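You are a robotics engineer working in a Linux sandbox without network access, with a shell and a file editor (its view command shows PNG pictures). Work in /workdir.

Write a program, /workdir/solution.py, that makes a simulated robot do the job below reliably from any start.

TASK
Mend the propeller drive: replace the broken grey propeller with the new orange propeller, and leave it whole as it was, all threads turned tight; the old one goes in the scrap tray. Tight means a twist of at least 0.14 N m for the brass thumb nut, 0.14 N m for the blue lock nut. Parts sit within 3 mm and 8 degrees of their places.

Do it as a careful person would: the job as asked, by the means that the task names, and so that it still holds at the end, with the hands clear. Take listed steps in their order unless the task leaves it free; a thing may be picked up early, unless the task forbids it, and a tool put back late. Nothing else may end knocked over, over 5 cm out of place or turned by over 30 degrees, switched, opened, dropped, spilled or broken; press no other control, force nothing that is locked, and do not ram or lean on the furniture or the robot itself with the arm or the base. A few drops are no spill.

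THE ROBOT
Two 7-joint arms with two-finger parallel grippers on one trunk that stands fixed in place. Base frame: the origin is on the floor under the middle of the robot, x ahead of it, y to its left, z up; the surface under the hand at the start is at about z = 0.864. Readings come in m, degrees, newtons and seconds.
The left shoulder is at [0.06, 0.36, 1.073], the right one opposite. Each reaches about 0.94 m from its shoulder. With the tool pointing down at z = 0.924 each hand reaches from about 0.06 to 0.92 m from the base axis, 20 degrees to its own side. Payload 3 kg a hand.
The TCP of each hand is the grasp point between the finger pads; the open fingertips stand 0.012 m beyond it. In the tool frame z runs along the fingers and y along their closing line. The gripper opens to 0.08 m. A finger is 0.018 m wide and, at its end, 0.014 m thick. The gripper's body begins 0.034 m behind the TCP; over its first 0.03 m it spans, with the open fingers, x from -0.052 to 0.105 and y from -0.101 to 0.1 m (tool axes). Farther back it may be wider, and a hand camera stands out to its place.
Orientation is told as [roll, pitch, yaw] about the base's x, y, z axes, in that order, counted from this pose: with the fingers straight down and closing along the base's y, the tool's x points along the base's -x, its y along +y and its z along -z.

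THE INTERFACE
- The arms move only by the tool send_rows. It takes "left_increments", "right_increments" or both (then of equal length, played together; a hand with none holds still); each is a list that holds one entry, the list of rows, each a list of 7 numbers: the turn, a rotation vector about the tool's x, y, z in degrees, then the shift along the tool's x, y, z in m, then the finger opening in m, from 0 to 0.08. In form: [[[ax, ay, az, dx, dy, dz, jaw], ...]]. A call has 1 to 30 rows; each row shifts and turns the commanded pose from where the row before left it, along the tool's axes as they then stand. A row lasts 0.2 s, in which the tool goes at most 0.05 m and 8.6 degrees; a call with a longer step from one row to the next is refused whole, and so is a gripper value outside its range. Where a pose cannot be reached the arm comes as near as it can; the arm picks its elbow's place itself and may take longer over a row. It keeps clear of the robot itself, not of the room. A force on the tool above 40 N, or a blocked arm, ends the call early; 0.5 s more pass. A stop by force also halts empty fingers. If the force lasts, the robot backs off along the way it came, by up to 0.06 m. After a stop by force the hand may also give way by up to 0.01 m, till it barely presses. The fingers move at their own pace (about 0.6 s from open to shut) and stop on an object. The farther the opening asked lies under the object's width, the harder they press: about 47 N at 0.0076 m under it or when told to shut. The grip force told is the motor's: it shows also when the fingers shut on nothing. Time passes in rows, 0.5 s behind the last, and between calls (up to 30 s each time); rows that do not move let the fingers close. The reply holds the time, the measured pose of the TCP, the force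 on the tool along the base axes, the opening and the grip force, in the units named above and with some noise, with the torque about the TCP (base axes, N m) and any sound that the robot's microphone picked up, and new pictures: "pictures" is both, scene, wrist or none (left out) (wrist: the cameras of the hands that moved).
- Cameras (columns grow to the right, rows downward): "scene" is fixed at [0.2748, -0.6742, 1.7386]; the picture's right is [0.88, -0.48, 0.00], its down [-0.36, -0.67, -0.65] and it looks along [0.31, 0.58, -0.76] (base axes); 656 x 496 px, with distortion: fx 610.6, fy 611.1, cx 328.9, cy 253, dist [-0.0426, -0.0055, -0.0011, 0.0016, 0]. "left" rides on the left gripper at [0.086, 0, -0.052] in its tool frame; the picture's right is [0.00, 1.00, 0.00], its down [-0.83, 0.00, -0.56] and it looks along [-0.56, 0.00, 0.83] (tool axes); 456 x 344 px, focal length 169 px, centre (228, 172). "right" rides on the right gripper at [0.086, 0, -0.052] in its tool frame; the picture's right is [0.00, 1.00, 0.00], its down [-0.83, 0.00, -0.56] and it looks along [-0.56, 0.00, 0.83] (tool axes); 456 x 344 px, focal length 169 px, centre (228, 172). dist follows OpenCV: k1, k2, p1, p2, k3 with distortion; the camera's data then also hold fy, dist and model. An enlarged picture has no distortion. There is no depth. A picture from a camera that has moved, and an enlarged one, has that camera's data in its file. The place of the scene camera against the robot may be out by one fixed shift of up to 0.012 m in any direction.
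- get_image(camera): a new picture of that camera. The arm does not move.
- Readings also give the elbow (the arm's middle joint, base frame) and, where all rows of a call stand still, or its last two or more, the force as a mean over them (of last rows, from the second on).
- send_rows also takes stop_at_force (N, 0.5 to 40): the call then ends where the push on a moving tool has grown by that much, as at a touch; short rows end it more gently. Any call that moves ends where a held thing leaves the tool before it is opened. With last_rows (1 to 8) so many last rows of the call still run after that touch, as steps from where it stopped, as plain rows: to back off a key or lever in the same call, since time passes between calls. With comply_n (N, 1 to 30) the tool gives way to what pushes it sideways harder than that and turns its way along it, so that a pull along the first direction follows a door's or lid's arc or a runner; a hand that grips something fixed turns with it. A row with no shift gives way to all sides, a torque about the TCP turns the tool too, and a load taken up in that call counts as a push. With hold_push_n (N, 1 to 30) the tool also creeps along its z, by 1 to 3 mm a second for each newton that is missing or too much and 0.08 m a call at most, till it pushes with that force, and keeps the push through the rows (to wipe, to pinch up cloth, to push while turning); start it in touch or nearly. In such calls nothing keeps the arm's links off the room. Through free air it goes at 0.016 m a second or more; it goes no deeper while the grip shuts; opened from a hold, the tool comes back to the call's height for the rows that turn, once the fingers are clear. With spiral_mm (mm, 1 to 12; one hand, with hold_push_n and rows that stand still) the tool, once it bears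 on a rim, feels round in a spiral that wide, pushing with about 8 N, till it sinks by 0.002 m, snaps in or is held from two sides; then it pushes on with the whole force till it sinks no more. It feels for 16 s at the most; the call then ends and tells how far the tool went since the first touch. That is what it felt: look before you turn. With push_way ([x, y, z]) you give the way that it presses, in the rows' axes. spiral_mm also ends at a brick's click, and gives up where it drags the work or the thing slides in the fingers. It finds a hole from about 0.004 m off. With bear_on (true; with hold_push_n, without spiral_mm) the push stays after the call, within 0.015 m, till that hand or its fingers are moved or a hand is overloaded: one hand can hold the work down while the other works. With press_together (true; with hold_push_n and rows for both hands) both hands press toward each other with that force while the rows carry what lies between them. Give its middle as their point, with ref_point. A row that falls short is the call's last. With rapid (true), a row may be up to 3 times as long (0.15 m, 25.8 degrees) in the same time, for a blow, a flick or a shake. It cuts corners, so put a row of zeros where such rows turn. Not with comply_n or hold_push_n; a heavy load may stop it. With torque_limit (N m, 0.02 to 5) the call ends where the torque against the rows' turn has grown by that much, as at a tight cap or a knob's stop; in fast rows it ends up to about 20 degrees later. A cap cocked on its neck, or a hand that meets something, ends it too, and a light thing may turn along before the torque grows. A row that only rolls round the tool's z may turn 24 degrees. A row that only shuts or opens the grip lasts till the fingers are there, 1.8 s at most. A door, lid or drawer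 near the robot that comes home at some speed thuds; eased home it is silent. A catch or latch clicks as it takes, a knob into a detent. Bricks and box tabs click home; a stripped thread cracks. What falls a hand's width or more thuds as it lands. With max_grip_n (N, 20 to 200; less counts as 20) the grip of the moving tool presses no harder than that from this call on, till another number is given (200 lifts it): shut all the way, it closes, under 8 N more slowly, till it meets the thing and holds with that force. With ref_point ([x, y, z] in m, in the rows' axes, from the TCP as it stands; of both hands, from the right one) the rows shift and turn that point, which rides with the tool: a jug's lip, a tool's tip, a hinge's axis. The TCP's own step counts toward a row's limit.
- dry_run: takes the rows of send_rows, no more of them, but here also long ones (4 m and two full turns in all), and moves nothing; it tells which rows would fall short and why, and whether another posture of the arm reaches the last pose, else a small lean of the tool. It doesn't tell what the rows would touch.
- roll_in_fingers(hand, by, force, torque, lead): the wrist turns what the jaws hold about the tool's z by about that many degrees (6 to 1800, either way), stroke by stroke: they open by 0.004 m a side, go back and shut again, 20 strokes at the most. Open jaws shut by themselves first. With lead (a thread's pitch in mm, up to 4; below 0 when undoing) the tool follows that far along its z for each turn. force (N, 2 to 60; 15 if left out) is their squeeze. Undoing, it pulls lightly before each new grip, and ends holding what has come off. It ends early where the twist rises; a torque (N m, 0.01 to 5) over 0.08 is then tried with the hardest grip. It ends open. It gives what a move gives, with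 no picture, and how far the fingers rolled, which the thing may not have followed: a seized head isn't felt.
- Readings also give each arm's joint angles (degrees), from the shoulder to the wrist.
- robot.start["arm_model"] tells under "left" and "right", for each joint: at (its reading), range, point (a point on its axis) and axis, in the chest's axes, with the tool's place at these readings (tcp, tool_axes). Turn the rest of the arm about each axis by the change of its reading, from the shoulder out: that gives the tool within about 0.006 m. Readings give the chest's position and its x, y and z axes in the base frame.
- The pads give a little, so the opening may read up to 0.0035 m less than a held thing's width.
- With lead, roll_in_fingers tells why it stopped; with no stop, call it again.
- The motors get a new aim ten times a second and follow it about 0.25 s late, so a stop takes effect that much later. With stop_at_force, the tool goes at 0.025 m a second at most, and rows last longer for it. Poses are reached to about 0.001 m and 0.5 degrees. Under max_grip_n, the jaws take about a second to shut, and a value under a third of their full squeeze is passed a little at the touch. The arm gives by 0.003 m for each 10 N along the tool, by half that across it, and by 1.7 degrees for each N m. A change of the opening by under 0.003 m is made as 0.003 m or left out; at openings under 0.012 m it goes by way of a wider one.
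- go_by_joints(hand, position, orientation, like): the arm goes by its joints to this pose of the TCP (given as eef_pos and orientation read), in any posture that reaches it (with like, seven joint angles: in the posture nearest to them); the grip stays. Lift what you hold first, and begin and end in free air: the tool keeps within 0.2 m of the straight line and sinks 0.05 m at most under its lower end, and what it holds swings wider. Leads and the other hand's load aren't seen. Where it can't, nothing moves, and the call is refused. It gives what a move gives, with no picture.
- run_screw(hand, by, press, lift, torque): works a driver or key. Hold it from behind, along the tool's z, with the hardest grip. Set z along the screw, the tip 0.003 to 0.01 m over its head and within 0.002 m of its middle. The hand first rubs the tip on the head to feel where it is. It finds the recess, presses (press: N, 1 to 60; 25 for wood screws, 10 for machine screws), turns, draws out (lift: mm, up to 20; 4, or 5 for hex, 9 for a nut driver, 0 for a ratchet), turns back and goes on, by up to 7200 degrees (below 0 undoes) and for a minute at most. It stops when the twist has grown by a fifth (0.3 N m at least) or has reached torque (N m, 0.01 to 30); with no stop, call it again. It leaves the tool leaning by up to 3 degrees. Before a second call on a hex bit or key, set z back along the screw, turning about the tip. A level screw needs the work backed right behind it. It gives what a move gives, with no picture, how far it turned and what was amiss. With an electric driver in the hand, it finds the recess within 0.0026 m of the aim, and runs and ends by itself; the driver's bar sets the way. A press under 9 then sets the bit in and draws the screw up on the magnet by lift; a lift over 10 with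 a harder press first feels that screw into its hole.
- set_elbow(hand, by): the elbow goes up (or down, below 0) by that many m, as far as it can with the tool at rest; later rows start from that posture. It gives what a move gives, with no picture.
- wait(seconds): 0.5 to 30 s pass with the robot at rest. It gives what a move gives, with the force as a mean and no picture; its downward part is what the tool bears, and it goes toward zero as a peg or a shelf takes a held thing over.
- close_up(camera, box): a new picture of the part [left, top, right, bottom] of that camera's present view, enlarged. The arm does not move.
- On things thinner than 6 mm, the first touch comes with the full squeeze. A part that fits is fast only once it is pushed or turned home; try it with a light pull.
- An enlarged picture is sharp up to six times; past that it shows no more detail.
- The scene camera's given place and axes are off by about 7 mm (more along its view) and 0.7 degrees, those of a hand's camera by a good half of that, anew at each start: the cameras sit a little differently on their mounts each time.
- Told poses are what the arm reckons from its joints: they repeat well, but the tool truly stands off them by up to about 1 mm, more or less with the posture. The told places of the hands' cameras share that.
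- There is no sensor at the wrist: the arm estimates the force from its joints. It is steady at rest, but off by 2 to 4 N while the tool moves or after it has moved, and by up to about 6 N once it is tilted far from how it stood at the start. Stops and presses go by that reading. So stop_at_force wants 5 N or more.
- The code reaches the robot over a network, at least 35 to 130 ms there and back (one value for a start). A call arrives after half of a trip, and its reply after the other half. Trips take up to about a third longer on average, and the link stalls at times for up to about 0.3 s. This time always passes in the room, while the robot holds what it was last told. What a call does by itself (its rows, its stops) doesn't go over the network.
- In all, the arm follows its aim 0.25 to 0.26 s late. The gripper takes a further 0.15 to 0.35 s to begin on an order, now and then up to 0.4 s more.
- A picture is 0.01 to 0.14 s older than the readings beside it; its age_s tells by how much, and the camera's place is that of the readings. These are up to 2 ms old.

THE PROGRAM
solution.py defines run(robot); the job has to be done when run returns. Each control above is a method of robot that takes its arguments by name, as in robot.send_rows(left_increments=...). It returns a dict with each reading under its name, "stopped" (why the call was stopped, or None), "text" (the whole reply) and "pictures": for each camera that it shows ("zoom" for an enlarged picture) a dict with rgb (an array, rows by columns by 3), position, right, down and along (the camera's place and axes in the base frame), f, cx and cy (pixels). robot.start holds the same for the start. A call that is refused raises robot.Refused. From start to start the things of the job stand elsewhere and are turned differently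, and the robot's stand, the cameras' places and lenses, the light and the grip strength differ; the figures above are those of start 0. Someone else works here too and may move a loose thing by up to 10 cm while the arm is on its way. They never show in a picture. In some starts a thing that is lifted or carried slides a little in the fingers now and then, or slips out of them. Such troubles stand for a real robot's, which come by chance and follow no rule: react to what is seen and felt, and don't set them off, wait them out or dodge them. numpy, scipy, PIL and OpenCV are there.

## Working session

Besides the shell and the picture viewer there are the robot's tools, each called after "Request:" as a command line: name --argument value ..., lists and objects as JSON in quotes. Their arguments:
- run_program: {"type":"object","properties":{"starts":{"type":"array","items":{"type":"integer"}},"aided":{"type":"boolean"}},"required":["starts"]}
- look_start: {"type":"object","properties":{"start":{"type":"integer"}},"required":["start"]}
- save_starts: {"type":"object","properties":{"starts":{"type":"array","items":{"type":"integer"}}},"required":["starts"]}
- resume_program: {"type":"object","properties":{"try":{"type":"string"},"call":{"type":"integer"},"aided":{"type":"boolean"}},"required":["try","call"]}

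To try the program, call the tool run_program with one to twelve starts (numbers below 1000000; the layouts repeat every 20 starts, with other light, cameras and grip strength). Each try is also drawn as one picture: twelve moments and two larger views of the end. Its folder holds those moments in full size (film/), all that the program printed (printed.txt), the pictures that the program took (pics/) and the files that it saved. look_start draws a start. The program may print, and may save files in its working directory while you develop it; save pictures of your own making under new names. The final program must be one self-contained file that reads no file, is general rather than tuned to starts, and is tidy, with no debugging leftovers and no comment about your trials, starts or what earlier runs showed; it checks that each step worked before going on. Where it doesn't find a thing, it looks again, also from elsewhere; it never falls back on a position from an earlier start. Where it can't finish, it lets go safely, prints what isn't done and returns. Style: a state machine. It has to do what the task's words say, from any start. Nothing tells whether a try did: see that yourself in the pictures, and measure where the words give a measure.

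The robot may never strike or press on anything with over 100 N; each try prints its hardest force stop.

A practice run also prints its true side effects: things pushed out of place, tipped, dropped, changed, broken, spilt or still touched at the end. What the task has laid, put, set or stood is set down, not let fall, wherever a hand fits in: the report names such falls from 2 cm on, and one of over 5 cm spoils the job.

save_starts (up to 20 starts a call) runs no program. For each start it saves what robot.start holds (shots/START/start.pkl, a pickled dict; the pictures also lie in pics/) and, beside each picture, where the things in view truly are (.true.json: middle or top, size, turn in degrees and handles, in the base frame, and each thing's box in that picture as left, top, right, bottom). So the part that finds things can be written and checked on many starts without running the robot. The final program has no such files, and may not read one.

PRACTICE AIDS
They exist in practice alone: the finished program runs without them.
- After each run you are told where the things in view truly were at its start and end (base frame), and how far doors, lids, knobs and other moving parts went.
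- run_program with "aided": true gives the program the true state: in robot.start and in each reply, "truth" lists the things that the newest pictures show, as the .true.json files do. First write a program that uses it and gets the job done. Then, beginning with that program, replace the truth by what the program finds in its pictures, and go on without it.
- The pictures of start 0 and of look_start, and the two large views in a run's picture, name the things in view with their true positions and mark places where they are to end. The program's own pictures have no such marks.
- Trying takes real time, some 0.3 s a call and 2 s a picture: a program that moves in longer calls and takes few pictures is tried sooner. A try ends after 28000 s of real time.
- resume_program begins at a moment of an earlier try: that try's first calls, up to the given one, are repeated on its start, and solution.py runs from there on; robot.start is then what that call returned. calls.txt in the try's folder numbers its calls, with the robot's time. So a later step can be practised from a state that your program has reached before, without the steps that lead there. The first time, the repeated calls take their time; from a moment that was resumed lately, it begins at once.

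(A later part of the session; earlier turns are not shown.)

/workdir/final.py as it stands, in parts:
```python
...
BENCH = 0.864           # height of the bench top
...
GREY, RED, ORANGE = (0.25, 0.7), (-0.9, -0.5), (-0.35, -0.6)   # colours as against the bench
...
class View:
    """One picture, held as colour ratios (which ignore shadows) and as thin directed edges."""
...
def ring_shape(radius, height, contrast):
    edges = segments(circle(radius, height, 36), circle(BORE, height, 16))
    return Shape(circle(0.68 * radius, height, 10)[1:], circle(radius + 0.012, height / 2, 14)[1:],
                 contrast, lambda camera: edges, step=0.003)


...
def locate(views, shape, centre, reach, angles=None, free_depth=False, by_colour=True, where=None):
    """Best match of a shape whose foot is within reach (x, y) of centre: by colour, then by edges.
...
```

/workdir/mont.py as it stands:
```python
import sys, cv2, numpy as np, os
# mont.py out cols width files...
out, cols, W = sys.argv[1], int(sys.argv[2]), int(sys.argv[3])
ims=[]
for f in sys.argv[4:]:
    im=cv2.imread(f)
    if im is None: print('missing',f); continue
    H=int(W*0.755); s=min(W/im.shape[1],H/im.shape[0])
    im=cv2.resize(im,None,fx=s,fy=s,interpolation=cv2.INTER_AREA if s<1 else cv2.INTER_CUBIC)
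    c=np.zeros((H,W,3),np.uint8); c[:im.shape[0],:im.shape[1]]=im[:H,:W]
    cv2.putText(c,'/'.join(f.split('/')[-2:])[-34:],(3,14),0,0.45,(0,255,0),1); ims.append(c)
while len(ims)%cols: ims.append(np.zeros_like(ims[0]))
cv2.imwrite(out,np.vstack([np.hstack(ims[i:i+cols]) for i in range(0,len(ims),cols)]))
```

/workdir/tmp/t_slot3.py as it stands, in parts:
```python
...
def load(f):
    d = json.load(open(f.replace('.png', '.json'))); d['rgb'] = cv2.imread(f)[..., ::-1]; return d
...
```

Request:
run_program --starts '[88,89,90,91,92,93,94,95,96,97,98,99]'

```text
start 88: the program ran to its end; ended at 816 s after 474 calls; force stops 0; side effects: none; picture: runs/055_start88/film.png
truly, at the start (base frame, m): new orange propeller middle [0.63, -0.28, 0.89], turned -90.0 degrees; spinner cone middle [0.675, 0.02, 1.013], turned -90.0 degrees; broken grey propeller middle [0.675, 0.038, 0.982], turned -90.0 degrees; scrap tray top [0.645, 0.36, 0.868], turned -90.0 degrees; scrap tray middle [0.645, 0.36, 0.875], turned -90.0 degrees
truly, at the end (base frame, m): new orange propeller middle [0.675, 0.02, 0.982], turned -91.0 degrees; propeller washer middle [0.675, 0.02, 0.991], turned -90.0 degrees; brass thumb nut middle [0.675, 0.02, 0.999], turned 50.0 degrees; blue lock nut middle [0.675, 0.02, 1.01], turned 50.0 degrees; spinner cone middle [0.675, 0.02, 1.013], turned -90.0 degrees; broken grey propeller middle [0.649, 0.375, 0.874], turned -91.0 degrees; scrap tray top [0.645, 0.36, 0.868], turned -90.0 degrees; scrap tray middle [0.645, 0.36, 0.875], turned -90.0 degrees; propeller leaflet middle [0.813, -0.3, 0.997], turned -89.0 degrees
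truly, parts that move: upper right workbench drawer slides from 0 (shut) to 300 (open) mm: 0 at the start, 0 to 0 on the way, 0 at the end; lower right workbench drawer slides from 0 (shut) to 300 (open) mm: 0 at the start, 0 to 0 on the way, 0 at the end; vice jaw slides from 0 (shut) to 80 (open) mm: 0 at the start, 0 to 0 on the way, 0 at the end; upper left workbench drawer slides from 0 (shut) to 300 (open) mm: 0 at the start, 0 to 0 on the way, 0 at the end; lower left workbench drawer slides from 0 (shut) to 300 (open) mm: 0 at the start, 0 to 0 on the way, 0 at the end; vice handle turns from 0 (shut) to 7200 (open) degrees: 0 at the start, 0 to 0 on the way, 0 at the end
PICK_UP: the fingers missed the blue lock nut
The propeller is replaced.

start 89: the program ran to its end; ended at 822 s after 495 calls; force stops 0; side effects: none; picture: runs/055_start89/film.png
truly, at the start (base frame, m): new orange propeller middle [0.63, -0.28, 0.89], turned -90.0 degrees; spinner cone middle [0.675, 0.02, 1.013], turned -90.0 degrees; broken grey propeller middle [0.675, 0.038, 0.982], turned -90.0 degrees; scrap tray top [0.645, 0.36, 0.868], turned -90.0 degrees; propeller leaflet middle [0.791, -0.315, 0.997], turned -84.0 degrees; scrap tray middle [0.645, 0.36, 0.875], turned -90.0 degrees
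truly, at the end (base frame, m): new orange propeller middle [0.675, 0.02, 0.982], turned -90.0 degrees; propeller washer middle [0.674, 0.02, 0.991], turned -90.0 degrees; brass thumb nut middle [0.675, 0.02, 0.999], turned 44.0 degrees; blue lock nut middle [0.675, 0.02, 1.01], turned 50.0 degrees; spinner cone middle [0.675, 0.02, 1.013], turned -90.0 degrees; broken grey propeller middle [0.645, 0.376, 0.874], turned -90.0 degrees; scrap tray top [0.645, 0.36, 0.868], turned -90.0 degrees; scrap tray middle [0.645, 0.36, 0.875], turned -90.0 degrees; propeller leaflet middle [0.791, -0.315, 0.997], turned -84.0 degrees
truly, parts that move: upper right workbench drawer slides from 0 (shut) to 300 (open) mm: 0 at the start, 0 to 0 on the way, 0 at the end; lower right workbench drawer slides from 0 (shut) to 300 (open) mm: 0 at the start, 0 to 0 on the way, 0 at the end; vice jaw slides from 0 (shut) to 80 (open) mm: 0 at the start, 0 to 0 on the way, 0 at the end; upper left workbench drawer slides from 0 (shut) to 300 (open) mm: 0 at the start, 0 to 0 on the way, 0 at the end; lower left workbench drawer slides from 0 (shut) to 300 (open) mm: 0 at the start, 0 to 0 on the way, 0 at the end; vice handle turns from 0 (shut) to 7200 (open) degrees: 0 at the start, 0 to 0 on the way, 0 at the end
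MOUNT: the brass thumb nut slipped out of the fingers
PICK_UP: the spinner cone is not where it was
The propeller is replaced.

start 90: the program ran to its end; ended at 806 s after 467 calls; force stops 0; side effects: none; picture: runs/055_start90/film.png
truly, at the start (base frame, m): new orange propeller middle [0.63, -0.28, 0.89], turned -90.0 degrees; spinner cone middle [0.675, 0.02, 1.013], turned -90.0 degrees; broken grey propeller middle [0.675, 0.039, 0.982], turned -90.0 degrees; scrap tray top [0.645, 0.36, 0.868], turned -90.0 degrees; scrap tray middle [0.645, 0.36, 0.875], turned -90.0 degrees
truly, at the end (base frame, m): new orange propeller middle [0.675, 0.02, 0.982], turned -90.0 degrees; propeller washer middle [0.675, 0.019, 0.991], turned -90.0 degrees; brass thumb nut middle [0.675, 0.02, 0.999], turned 51.0 degrees; blue lock nut middle [0.675, 0.02, 1.01], turned 47.0 degrees; spinner cone middle [0.675, 0.02, 1.013], turned -92.0 degrees; broken grey propeller middle [0.644, 0.38, 0.874], turned -90.0 degrees; scrap tray top [0.645, 0.36, 0.868], turned -90.0 degrees; scrap tray middle [0.645, 0.36, 0.875], turned -90.0 degrees; propeller leaflet middle [0.808, -0.35, 0.997], turned -95.0 degrees
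truly, parts that move: upper right workbench drawer slides from 0 (shut) to 300 (open) mm: 0 at the start, 0 to 0 on the way, 0 at the end; lower right workbench drawer slides from 0 (shut) to 300 (open) mm: 0 at the start, 0 to 0 on the way, 0 at the end; vice jaw slides from 0 (shut) to 80 (open) mm: 0 at the start, 0 to 0 on the way, 0 at the end; upper left workbench drawer slides from 0 (shut) to 300 (open) mm: 0 at the start, 0 to 0 on the way, 0 at the end; lower left workbench drawer slides from 0 (shut) to 300 (open) mm: 0 at the start, 0 to 0 on the way, 0 at the end; vice handle turns from 0 (shut) to 7200 (open) degrees: 0 at the start, 0 to 0 on the way, 0 at the end
The propeller is replaced.

start 91: the program ran to its end; ended at 800 s after 472 calls; force stops 0; side effects: none; picture: runs/055_start91/film.png
truly, at the start (base frame, m): new orange propeller middle [0.63, -0.28, 0.89], turned -90.0 degrees; spinner cone middle [0.675, 0.02, 1.013], turned -90.0 degrees; broken grey propeller middle [0.675, 0.039, 0.982], turned -90.0 degrees; scrap tray top [0.645, 0.36, 0.868], turned -90.0 degrees; scrap tray middle [0.645, 0.36, 0.875], turned -90.0 degrees
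truly, at the end (base frame, m): new orange propeller middle [0.675, 0.02, 0.982], turned -90.0 degrees; propeller washer middle [0.675, 0.02, 0.991], turned -90.0 degrees; brass thumb nut middle [0.675, 0.02, 0.999], turned 50.0 degrees; blue lock nut middle [0.675, 0.02, 1.01], turned 49.0 degrees; spinner cone middle [0.675, 0.02, 1.013], turned -90.0 degrees; broken grey propeller middle [0.645, 0.375, 0.874], turned -90.0 degrees; scrap tray top [0.645, 0.36, 0.868], turned -90.0 degrees; scrap tray middle [0.645, 0.36, 0.875], turned -90.0 degrees; propeller leaflet middle [0.801, -0.314, 0.997], turned -98.0 degrees
truly, parts that move: upper right workbench drawer slides from 0 (shut) to 300 (open) mm: 0 at the start, 0 to 0 on the way, 0 at the end; lower right workbench drawer slides from 0 (shut) to 300 (open) mm: 0 at the start, 0 to 0 on the way, 0 at the end; vice jaw slides from 0 (shut) to 80 (open) mm: 0 at the start, 0 to 0 on the way, 0 at the end; upper left workbench drawer slides from 0 (shut) to 300 (open) mm: 0 at the start, 0 to 0 on the way, 0 at the end; lower left workbench drawer slides from 0 (shut) to 300 (open) mm: 0 at the start, 0 to 0 on the way, 0 at the end; vice handle turns from 0 (shut) to 7200 (open) degrees: 0 at the start, 0 to 0 on the way, 0 at the end
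The propeller is replaced.

start 92: the program ran to its end; ended at 784 s after 467 calls; force stops 0; side effects: none; picture: runs/055_start92/film.png
truly, at the start (base frame, m): new orange propeller middle [0.63, -0.33, 0.89], turned -90.0 degrees; spinner cone middle [0.675, -0.03, 1.013], turned -90.0 degrees; broken grey propeller middle [0.675, -0.012, 0.982], turned -90.0 degrees; scrap tray top [0.645, 0.31, 0.868], turned -90.0 degrees; scrap tray middle [0.645, 0.31, 0.875], turned -90.0 degrees; propeller leaflet middle [0.8, -0.386, 0.997], turned -95.0 degrees
truly, at the end (base frame, m): new orange propeller middle [0.675, -0.03, 0.982], turned -91.0 degrees; propeller washer middle [0.675, -0.031, 0.991], turned -90.0 degrees; brass thumb nut middle [0.675, -0.03, 0.999], turned 52.0 degrees; blue lock nut middle [0.675, -0.03, 1.01], turned 51.0 degrees; spinner cone middle [0.675, -0.03, 1.013], turned -90.0 degrees; broken grey propeller middle [0.65, 0.327, 0.874], turned -88.0 degrees; scrap tray top [0.645, 0.31, 0.868], turned -90.0 degrees; scrap tray middle [0.645, 0.31, 0.875], turned -90.0 degrees; propeller leaflet middle [0.8, -0.386, 0.997], turned -95.0 degrees
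truly, parts that move: upper right workbench drawer slides from 0 (shut) to 300 (open) mm: 0 at the start, 0 to 0 on the way, 0 at the end; lower right workbench drawer slides from 0 (shut) to 300 (open) mm: 0 at the start, 0 to 0 on the way, 0 at the end; vice jaw slides from 0 (shut) to 80 (open) mm: 0 at the start, 0 to 0 on the way, 0 at the end; upper left workbench drawer slides from 0 (shut) to 300 (open) mm: 0 at the start, 0 to 0 on the way, 0 at the end; vice handle turns from 0 (shut) to 7200 (open) degrees: 0 at the start, 0 to 0 on the way, 0 at the end; lower left workbench drawer slides from 0 (shut) to 300 (open) mm: 0 at the start, 0 to 0 on the way, 0 at the end
The propeller is replaced.

start 93: the program ran to its end; ended at 821 s after 468 calls; force stops 0; side effects: none; picture: runs/055_start93/film.png
truly, at the start (base frame, m): new orange propeller middle [0.63, -0.28, 0.89], turned -90.0 degrees; spinner cone middle [0.675, 0.02, 1.013], turned -90.0 degrees; broken grey propeller middle [0.675, 0.038, 0.982], turned -90.0 degrees; scrap tray top [0.645, 0.36, 0.868], turned -90.0 degrees; scrap tray middle [0.645, 0.36, 0.875], turned -90.0 degrees; propeller leaflet middle [0.806, -0.35, 0.997], turned -95.0 degrees
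truly, at the end (base frame, m): new orange propeller middle [0.675, 0.02, 0.982], turned -90.0 degrees; propeller washer middle [0.675, 0.02, 0.991], turned -67.0 degrees; brass thumb nut middle [0.675, 0.02, 0.999], turned 50.0 degrees; blue lock nut middle [0.675, 0.02, 1.01], turned 32.0 degrees; spinner cone middle [0.675, 0.02, 1.013], turned -91.0 degrees; broken grey propeller middle [0.644, 0.375, 0.874], turned -89.0 degrees; scrap tray top [0.645, 0.36, 0.868], turned -90.0 degrees; scrap tray middle [0.645, 0.36, 0.875], turned -90.0 degrees; propeller leaflet middle [0.806, -0.35, 0.997], turned -95.0 degrees
truly, parts that move: upper right workbench drawer slides from 0 (shut) to 300 (open) mm: 0 at the start, 0 to 0 on the way, 0 at the end; lower right workbench drawer slides from 0 (shut) to 300 (open) mm: 0 at the start, 0 to 0 on the way, 0 at the end; vice jaw slides from 0 (shut) to 80 (open) mm: 0 at the start, 0 to 0 on the way, 0 at the end; upper left workbench drawer slides from 0 (shut) to 300 (open) mm: 0 at the start, 0 to 0 on the way, 0 at the end; lower left workbench drawer slides from 0 (shut) to 300 (open) mm: 0 at the start, 0 to 0 on the way, 0 at the end; vice handle turns from 0 (shut) to 7200 (open) degrees: 0 at the start, 0 to 0 on the way, 0 at the end
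The propeller is replaced.

start 94: the program ran to its end; ended at 796 s after 465 calls; force stops 0; side effects: none; picture: runs/055_start94/film.png
truly, at the start (base frame, m): new orange propeller middle [0.63, -0.28, 0.89], turned -90.0 degrees; spinner cone middle [0.675, 0.02, 1.013], turned -90.0 degrees; broken grey propeller middle [0.675, 0.038, 0.982], turned -90.0 degrees; scrap tray top [0.645, 0.36, 0.868], turned -90.0 degrees; scrap tray middle [0.645, 0.36, 0.875], turned -90.0 degrees; propeller leaflet middle [0.792, -0.328, 0.997], turned -99.0 degrees
truly, at the end (base frame, m): new orange propeller middle [0.675, 0.02, 0.982], turned -91.0 degrees; propeller washer middle [0.675, 0.019, 0.991], turned -90.0 degrees; brass thumb nut middle [0.675, 0.02, 0.999], turned 49.0 degrees; blue lock nut middle [0.675, 0.02, 1.01], turned 50.0 degrees; spinner cone middle [0.675, 0.02, 1.013], turned -90.0 degrees; broken grey propeller middle [0.645, 0.381, 0.874], turned -90.0 degrees; scrap tray top [0.645, 0.36, 0.868], turned -90.0 degrees; scrap tray middle [0.645, 0.36, 0.875], turned -90.0 degrees; propeller leaflet middle [0.792, -0.328, 0.997], turned -99.0 degrees
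truly, parts that move: upper right workbench drawer slides from 0 (shut) to 300 (open) mm: 0 at the start, 0 to 0 on the way, 0 at the end; lower right workbench drawer slides from 0 (shut) to 300 (open) mm: 0 at the start, 0 to 0 on the way, 0 at the end; vice jaw slides from 0 (shut) to 80 (open) mm: 0 at the start, 0 to 0 on the way, 0 at the end; upper left workbench drawer slides from 0 (shut) to 300 (open) mm: 0 at the start, 0 to 0 on the way, 0 at the end; lower left workbench drawer slides from 0 (shut) to 300 (open) mm: 0 at the start, 0 to 0 on the way, 0 at the end; vice handle turns from 0 (shut) to 7200 (open) degrees: 0 at the start, 0 to 0 on the way, 0 at the end
The propeller is replaced.

start 95: the program ran to its end; ended at 838 s after 488 calls; force stops 0; side effects: none; picture: runs/055_start95/film.png
truly, at the start (base frame, m): new orange propeller middle [0.63, -0.28, 0.89], turned -90.0 degrees; spinner cone middle [0.675, 0.02, 1.013], turned -90.0 degrees; broken grey propeller middle [0.675, 0.038, 0.982], turned -90.0 degrees; scrap tray top [0.645, 0.36, 0.868], turned -90.0 degrees; propeller leaflet middle [0.777, -0.329, 0.997], turned -93.0 degrees; scrap tray middle [0.645, 0.36, 0.875], turned -90.0 degrees
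truly, at the end (base frame, m): new orange propeller middle [0.675, 0.02, 0.982], turned -91.0 degrees; propeller washer middle [0.675, 0.019, 0.991], turned -90.0 degrees; brass thumb nut middle [0.675, 0.02, 0.999], turned 52.0 degrees; blue lock nut middle [0.675, 0.02, 1.01], turned 39.0 degrees; spinner cone middle [0.675, 0.02, 1.013], turned -90.0 degrees; broken grey propeller middle [0.651, 0.382, 0.874], turned -90.0 degrees; scrap tray top [0.645, 0.36, 0.868], turned -90.0 degrees; scrap tray middle [0.645, 0.36, 0.875], turned -90.0 degrees; propeller leaflet middle [0.777, -0.329, 0.997], turned -93.0 degrees
truly, parts that move: upper right workbench drawer slides from 0 (shut) to 300 (open) mm: 0 at the start, 0 to 0 on the way, 0 at the end; lower right workbench drawer slides from 0 (shut) to 300 (open) mm: 0 at the start, 0 to 0 on the way, 0 at the end; vice jaw slides from 0 (shut) to 80 (open) mm: 0 at the start, 0 to 0 on the way, 0 at the end; upper left workbench drawer slides from 0 (shut) to 300 (open) mm: 0 at the start, 0 to 0 on the way, 0 at the end; lower left workbench drawer slides from 0 (shut) to 300 (open) mm: 0 at the start, 0 to 0 on the way, 0 at the end; vice handle turns from 0 (shut) to 7200 (open) degrees: 0 at the start, 0 to 0 on the way, 0 at the end
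PICK_UP: the fingers missed the blue lock nut
The propeller is replaced.

start 96: the program ran to its end; ended at 802 s after 475 calls; force stops 0; side effects: none; picture: runs/055_start96/film.png
truly, at the start (base frame, m): new orange propeller middle [0.63, -0.28, 0.89], turned -90.0 degrees; spinner cone middle [0.675, 0.02, 1.013], turned -90.0 degrees; broken grey propeller middle [0.675, 0.038, 0.982], turned -90.0 degrees; scrap tray top [0.645, 0.36, 0.868], turned -90.0 degrees
truly, at the end (base frame, m): new orange propeller middle [0.675, 0.02, 0.982], turned -90.0 degrees; propeller washer middle [0.674, 0.02, 0.991], turned -90.0 degrees; brass thumb nut middle [0.675, 0.02, 0.999], turned 50.0 degrees; blue lock nut middle [0.675, 0.02, 1.01], turned 49.0 degrees; spinner cone middle [0.675, 0.02, 1.013], turned -90.0 degrees; broken grey propeller middle [0.645, 0.38, 0.874], turned -91.0 degrees; scrap tray top [0.645, 0.36, 0.868], turned -90.0 degrees; scrap tray middle [0.645, 0.36, 0.875], turned -90.0 degrees; propeller leaflet middle [0.823, -0.322, 0.997], turned -93.0 degrees
truly, parts that move: upper right workbench drawer slides from 0 (shut) to 300 (open) mm: 0 at the start, 0 to 0 on the way, 0 at the end; lower right workbench drawer slides from 0 (shut) to 300 (open) mm: 0 at the start, 0 to 0 on the way, 0 at the end; vice jaw slides from 0 (shut) to 80 (open) mm: 0 at the start, 0 to 0 on the way, 0 at the end; upper left workbench drawer slides from 0 (shut) to 300 (open) mm: 0 at the start, 0 to 0 on the way, 0 at the end; lower left workbench drawer slides from 0 (shut) to 300 (open) mm: 0 at the start, 0 to 0 on the way, 0 at the end; vice handle turns from 0 (shut) to 7200 (open) degrees: 0 at the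 start, 0 to 0 on the way, 0 at the end
The propeller is replaced.

start 97: the program ran to its end; ended at 811 s after 470 calls; force stops 0; side effects: none; picture: runs/055_start97/film.png
truly, at the start (base frame, m): new orange propeller middle [0.63, -0.33, 0.89], turned -90.0 degrees; spinner cone middle [0.675, -0.03, 1.013], turned -90.0 degrees; broken grey propeller middle [0.675, -0.011, 0.982], turned -90.0 degrees; scrap tray top [0.645, 0.31, 0.868], turned -90.0 degrees; propeller leaflet middle [0.814, -0.36, 0.997], turned -89.0 degrees
truly, at the end (base frame, m): new orange propeller middle [0.675, -0.03, 0.982], turned -90.0 degrees; propeller washer middle [0.675, -0.031, 0.991], turned -90.0 degrees; brass thumb nut middle [0.675, -0.03, 0.999], turned 51.0 degrees; blue lock nut middle [0.675, -0.03, 1.01], turned 52.0 degrees; spinner cone middle [0.675, -0.03, 1.013], turned -91.0 degrees; broken grey propeller middle [0.646, 0.33, 0.874], turned -90.0 degrees; scrap tray top [0.645, 0.31, 0.868], turned -90.0 degrees; scrap tray middle [0.645, 0.31, 0.875], turned -90.0 degrees; propeller leaflet middle [0.814, -0.36, 0.997], turned -89.0 degrees
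truly, parts that move: upper right workbench drawer slides from 0 (shut) to 300 (open) mm: 0 at the start, 0 to 0 on the way, 0 at the end; lower right workbench drawer slides from 0 (shut) to 300 (open) mm: 0 at the start, 0 to 0 on the way, 0 at the end; vice jaw slides from 0 (shut) to 80 (open) mm: 0 at the start, 0 to 0 on the way, 0 at the end; upper left workbench drawer slides from 0 (shut) to 300 (open) mm: 0 at the start, 0 to 0 on the way, 0 at the end; vice handle turns from 0 (shut) to 7200 (open) degrees: 0 at the start, 0 to 0 on the way, 0 at the end; lower left workbench drawer slides from 0 (shut) to 300 (open) mm: 0 at the start, 0 to 0 on the way, 0 at the end
The propeller is replaced.

start 98: the program ran to its end; ended at 920 s after 561 calls; force stops 0; side effects: none; picture: runs/055_start98/film.png
truly, at the start (base frame, m): new orange propeller middle [0.63, -0.28, 0.89], turned -90.0 degrees; spinner cone middle [0.675, 0.02, 1.013], turned -90.0 degrees; broken grey propeller middle [0.675, 0.039, 0.982], turned -90.0 degrees; scrap tray top [0.645, 0.36, 0.868], turned -90.0 degrees; propeller leaflet middle [0.815, -0.299, 0.997], turned -91.0 degrees
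truly, at the end (base frame, m): new orange propeller middle [0.675, 0.02, 0.982], turned -94.0 degrees; propeller washer middle [0.675, 0.02, 0.991], turned -19.0 degrees; brass thumb nut middle [0.675, 0.02, 0.999], turned 53.0 degrees; blue lock nut middle [0.675, 0.02, 1.01], turned 44.0 degrees; spinner cone middle [0.675, 0.02, 1.013], turned -90.0 degrees; broken grey propeller middle [0.644, 0.38, 0.874], turned -89.0 degrees; scrap tray top [0.645, 0.36, 0.868], turned -90.0 degrees; scrap tray middle [0.645, 0.36, 0.875], turned -90.0 degrees; propeller leaflet middle [0.815, -0.299, 0.997], turned -91.0 degrees
truly, parts that move: upper right workbench drawer slides from 0 (shut) to 300 (open) mm: 0 at the start, 0 to 0 on the way, 0 at the end; lower right workbench drawer slides from 0 (shut) to 300 (open) mm: 0 at the start, 0 to 0 on the way, 0 at the end; vice jaw slides from 0 (shut) to 80 (open) mm: 0 at the start, 0 to 0 on the way, 0 at the end; upper left workbench drawer slides from 0 (shut) to 300 (open) mm: 0 at the start, 0 to 0 on the way, 0 at the end; lower left workbench drawer slides from 0 (shut) to 300 (open) mm: 0 at the start, 0 to 0 on the way, 0 at the end; vice handle turns from 0 (shut) to 7200 (open) degrees: 0 at the start, 0 to 0 on the way, 0 at the end
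PICK_UP: the fingers missed the washer
MOUNT: the spinner cone slipped out of the fingers
The spinner cone does not take hold: it is taken off to be fitted anew.
MOUNT: the spinner cone slipped out of the fingers
The propeller is replaced.

start 99: the program ran to its end; ended at 828 s after 486 calls; force stops 1, the hardest at 40 N; side effects: none; picture: runs/055_start99/film.png
truly, at the start (base frame, m): new orange propeller middle [0.63, -0.28, 0.89], turned -90.0 degrees; spinner cone middle [0.675, 0.02, 1.013], turned -90.0 degrees; broken grey propeller middle [0.675, 0.038, 0.982], turned -90.0 degrees; scrap tray top [0.645, 0.36, 0.868], turned -90.0 degrees; propeller leaflet middle [0.774, -0.323, 0.997], turned -93.0 degrees
truly, at the end (base frame, m): new orange propeller middle [0.675, 0.02, 0.982], turned -90.0 degrees; propeller washer middle [0.675, 0.02, 0.991], turned -30.0 degrees; brass thumb nut middle [0.675, 0.02, 0.999], turned 51.0 degrees; blue lock nut middle [0.675, 0.02, 1.01], turned 50.0 degrees; spinner cone middle [0.675, 0.02, 1.013], turned -90.0 degrees; broken grey propeller middle [0.645, 0.382, 0.874], turned -90.0 degrees; scrap tray top [0.645, 0.36, 0.868], turned -90.0 degrees; scrap tray middle [0.645, 0.36, 0.875], turned -90.0 degrees; propeller leaflet middle [0.774, -0.323, 0.997], turned -93.0 degrees
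truly, parts that move: upper right workbench drawer slides from 0 (shut) to 300 (open) mm: 0 at the start, 0 to 0 on the way, 0 at the end; lower right workbench drawer slides from 0 (shut) to 300 (open) mm: 0 at the start, 0 to 0 on the way, 0 at the end; vice jaw slides from 0 (shut) to 80 (open) mm: 0 at the start, 0 to 0 on the way, 0 at the end; upper left workbench drawer slides from 0 (shut) to 300 (open) mm: 0 at the start, 0 to 0 on the way, 0 at the end; lower left workbench drawer slides from 0 (shut) to 300 (open) mm: 0 at the start, 0 to 0 on the way, 0 at the end; vice handle turns from 0 (shut) to 7200 (open) degrees: 0 at the start, 0 to 0 on the way, 0 at the end
PICK_UP: the left arm was stopped: stopped in row 1 (left hand): the force on the tool passed its limit at 40 N (the readings are from after the stop); the commanded pose is now the measured one
The propeller is replaced.
```

```bash
cd /workdir; cmp solution.py old/final_055.py && echo final-in-place; grep -v send_rows runs/055_start99/calls.txt | tr '\n' '|'; echo; sed -n 268,305p runs/055_start99/calls.txt | awk '{printf "%s:%s %s| ", $1,$2,substr($4,1,4)}'; echo; ls runs/055_start99/pics | grep png | tr '\n' ' '
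```

```text
final-in-place
3 2.0 s get_image|4 2.0 s get_image|6 11.4 s close_up|9 15.3 s close_up|13 22.2 s close_up|16 25.4 s close_up|18 27.8 s close_up|35 55.1 s close_up|112 172.3 s close_up|180 280.1 s close_up|202 312.0 s close_up|205 315.3 s get_image|226 347.8 s get_image|243 370.5 s close_up|246 375.7 s close_up|262 408.6 s go_by_joints|273 425.8 s close_up|286 447.2 s close_up|287 447.4 s close_up|290 451.1 s close_up|314 494.8 s close_up|372 627.2 s roll_in_fingers|384 641.7 s close_up|442 768.1 s roll_in_fingers|453 783.7 s close_up|465 805.2 s close_up|
268:420.2 send| 269:421.4 send| 270:422.7 send| 271:424.6 send| 272:425.8 send| 273:425.8 clos| 274:431.4 send| 275:432.1 send| 276:434.1 send| 277:437.3 send| 278:438.3 send| 279:439.3 send| 280:441.2 send| 281:442.0 send| 282:442.7 send| 283:444.1 send| 284:445.4 send| 285:447.1 send| 286:447.2 clos| 287:447.4 clos| 288:449.8 send| 289:451.0 send| 290:451.1 clos| 291:452.4 send| 292:453.2 send| 293:459.8 send| 294:462.7 send| 295:464.4 send| 296:465.7 send| 297:469.5 send| 298:470.2 send| 299:471.5 send| 300:472.2 send| 301:475.0 send| 302:479.6 send| 303:480.6 send| 304:482.1 send| 305:483.1 send| 
000_left.png 000_right.png 000_scene.png 003_left.png 004_right.png 007_zoom.png 010_zoom.png 015_zoom.png 019_zoom.png 021_zoom.png 043_zoom.png 137_zoom.png 213_zoom.png 237_zoom.png 240_left.png 263_left.png 281_zoom.png 284_zoom.png 314_zoom.png 328_zoom.png 329_zoom.png 332_zoom.png 358_zoom.png 432_zoom.png 505_zoom.png 517_zoom.png 
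```

View /workdir/runs/055_start98/film.png

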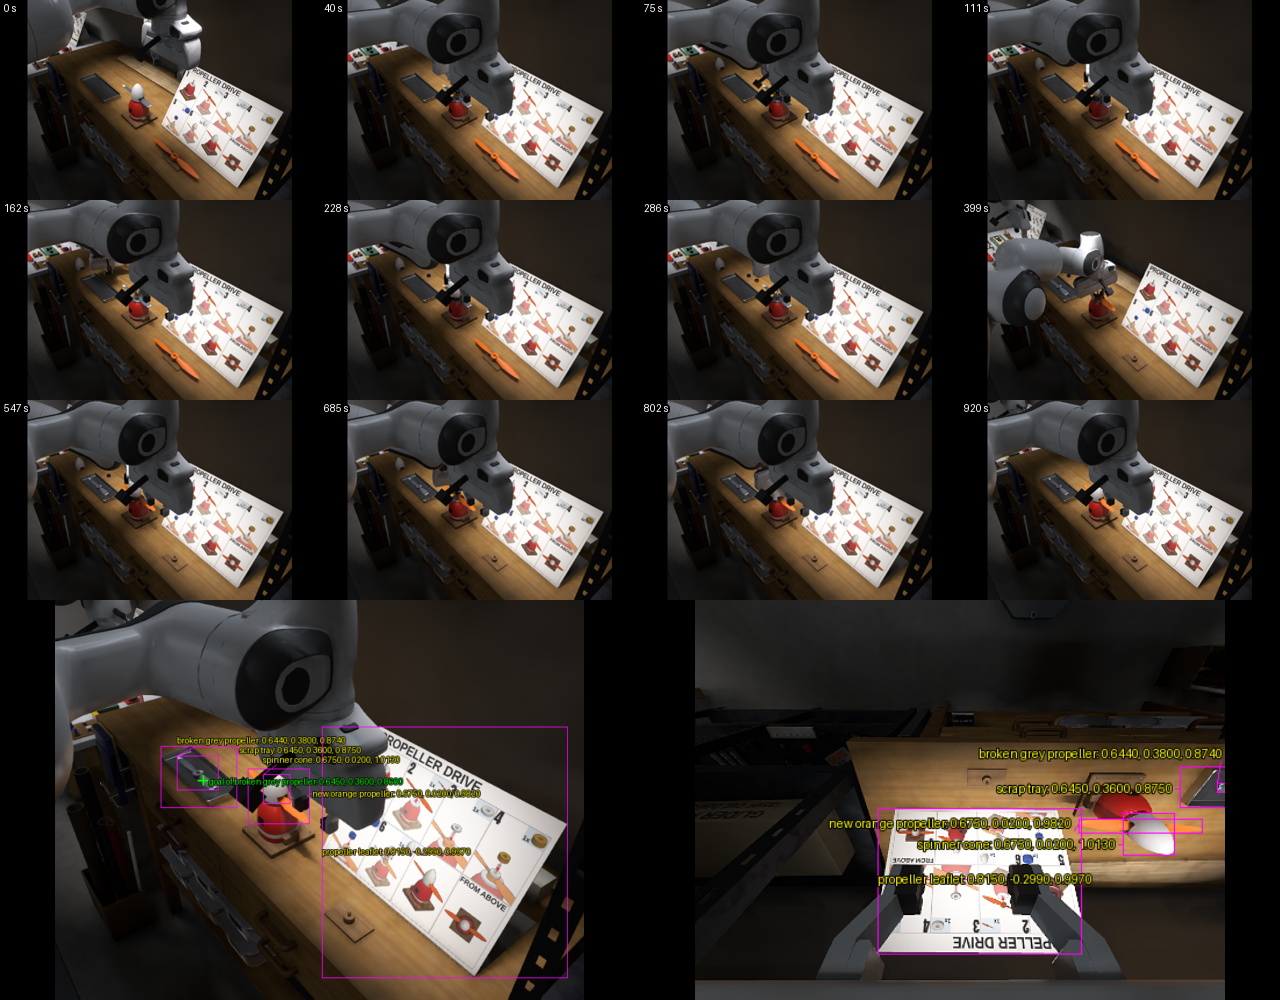

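```bash
cd /workdir && P=runs/055_start99/pics; python3 mont.py tmp/m.png 4 400 $P/237_zoom.png $P/314_zoom.png $P/328_zoom.png $P/332_zoom.png; python3 - <<'EOF'
import sys, json
sys.path.insert(0, '/workdir')
from final import *
shape = ring_shape(0.0135, 0.005, GREY)
for n in ('237', '314', '332'):
    f = f'/workdir/runs/055_start99/pics/{n}_zoom.png'
    d = json.load(open(f.replace('.png', '.json'))); d['rgb'] = cv2.imread(f)[..., ::-1]
    v = View(d); h, w = d['rgb'].shape[:2]
    ray = np.array([(w / 2 - d['cx']) / d['f'], (h / 2 - d['cy']) / d['f'], 1]) @ v.axes
    c = v.origin + ray * (BENCH - v.origin[2]) / ray[2]
    m = locate([v], shape, c, (0.03, 0.03))
    print(n, np.round(m.place, 4), round(m.edges, 2))
EOF
```

```text
237 [0.7708 0.2813 0.864 ] 0.87
314 [0.7706 0.2814 0.864 ] 0.8
332 [0.73   0.2108 0.864 ] 0.88
```

View /workdir/tmp/m.png

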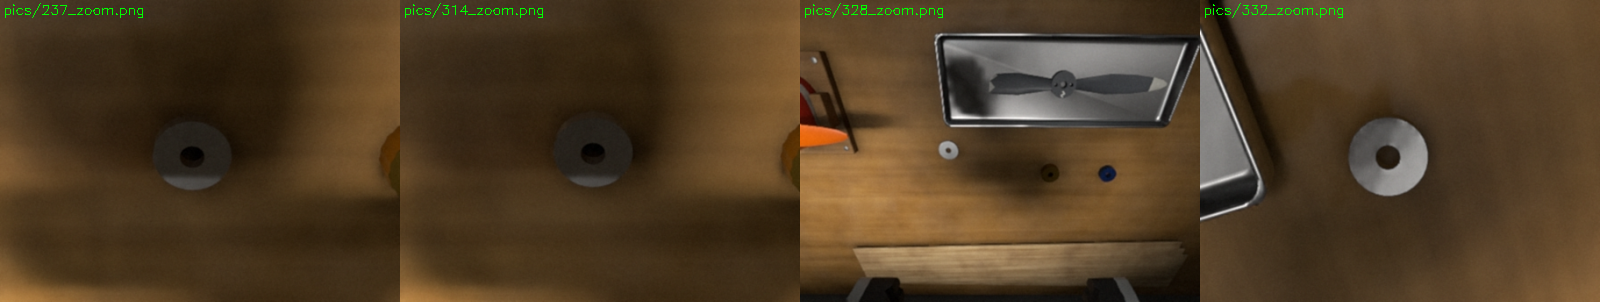

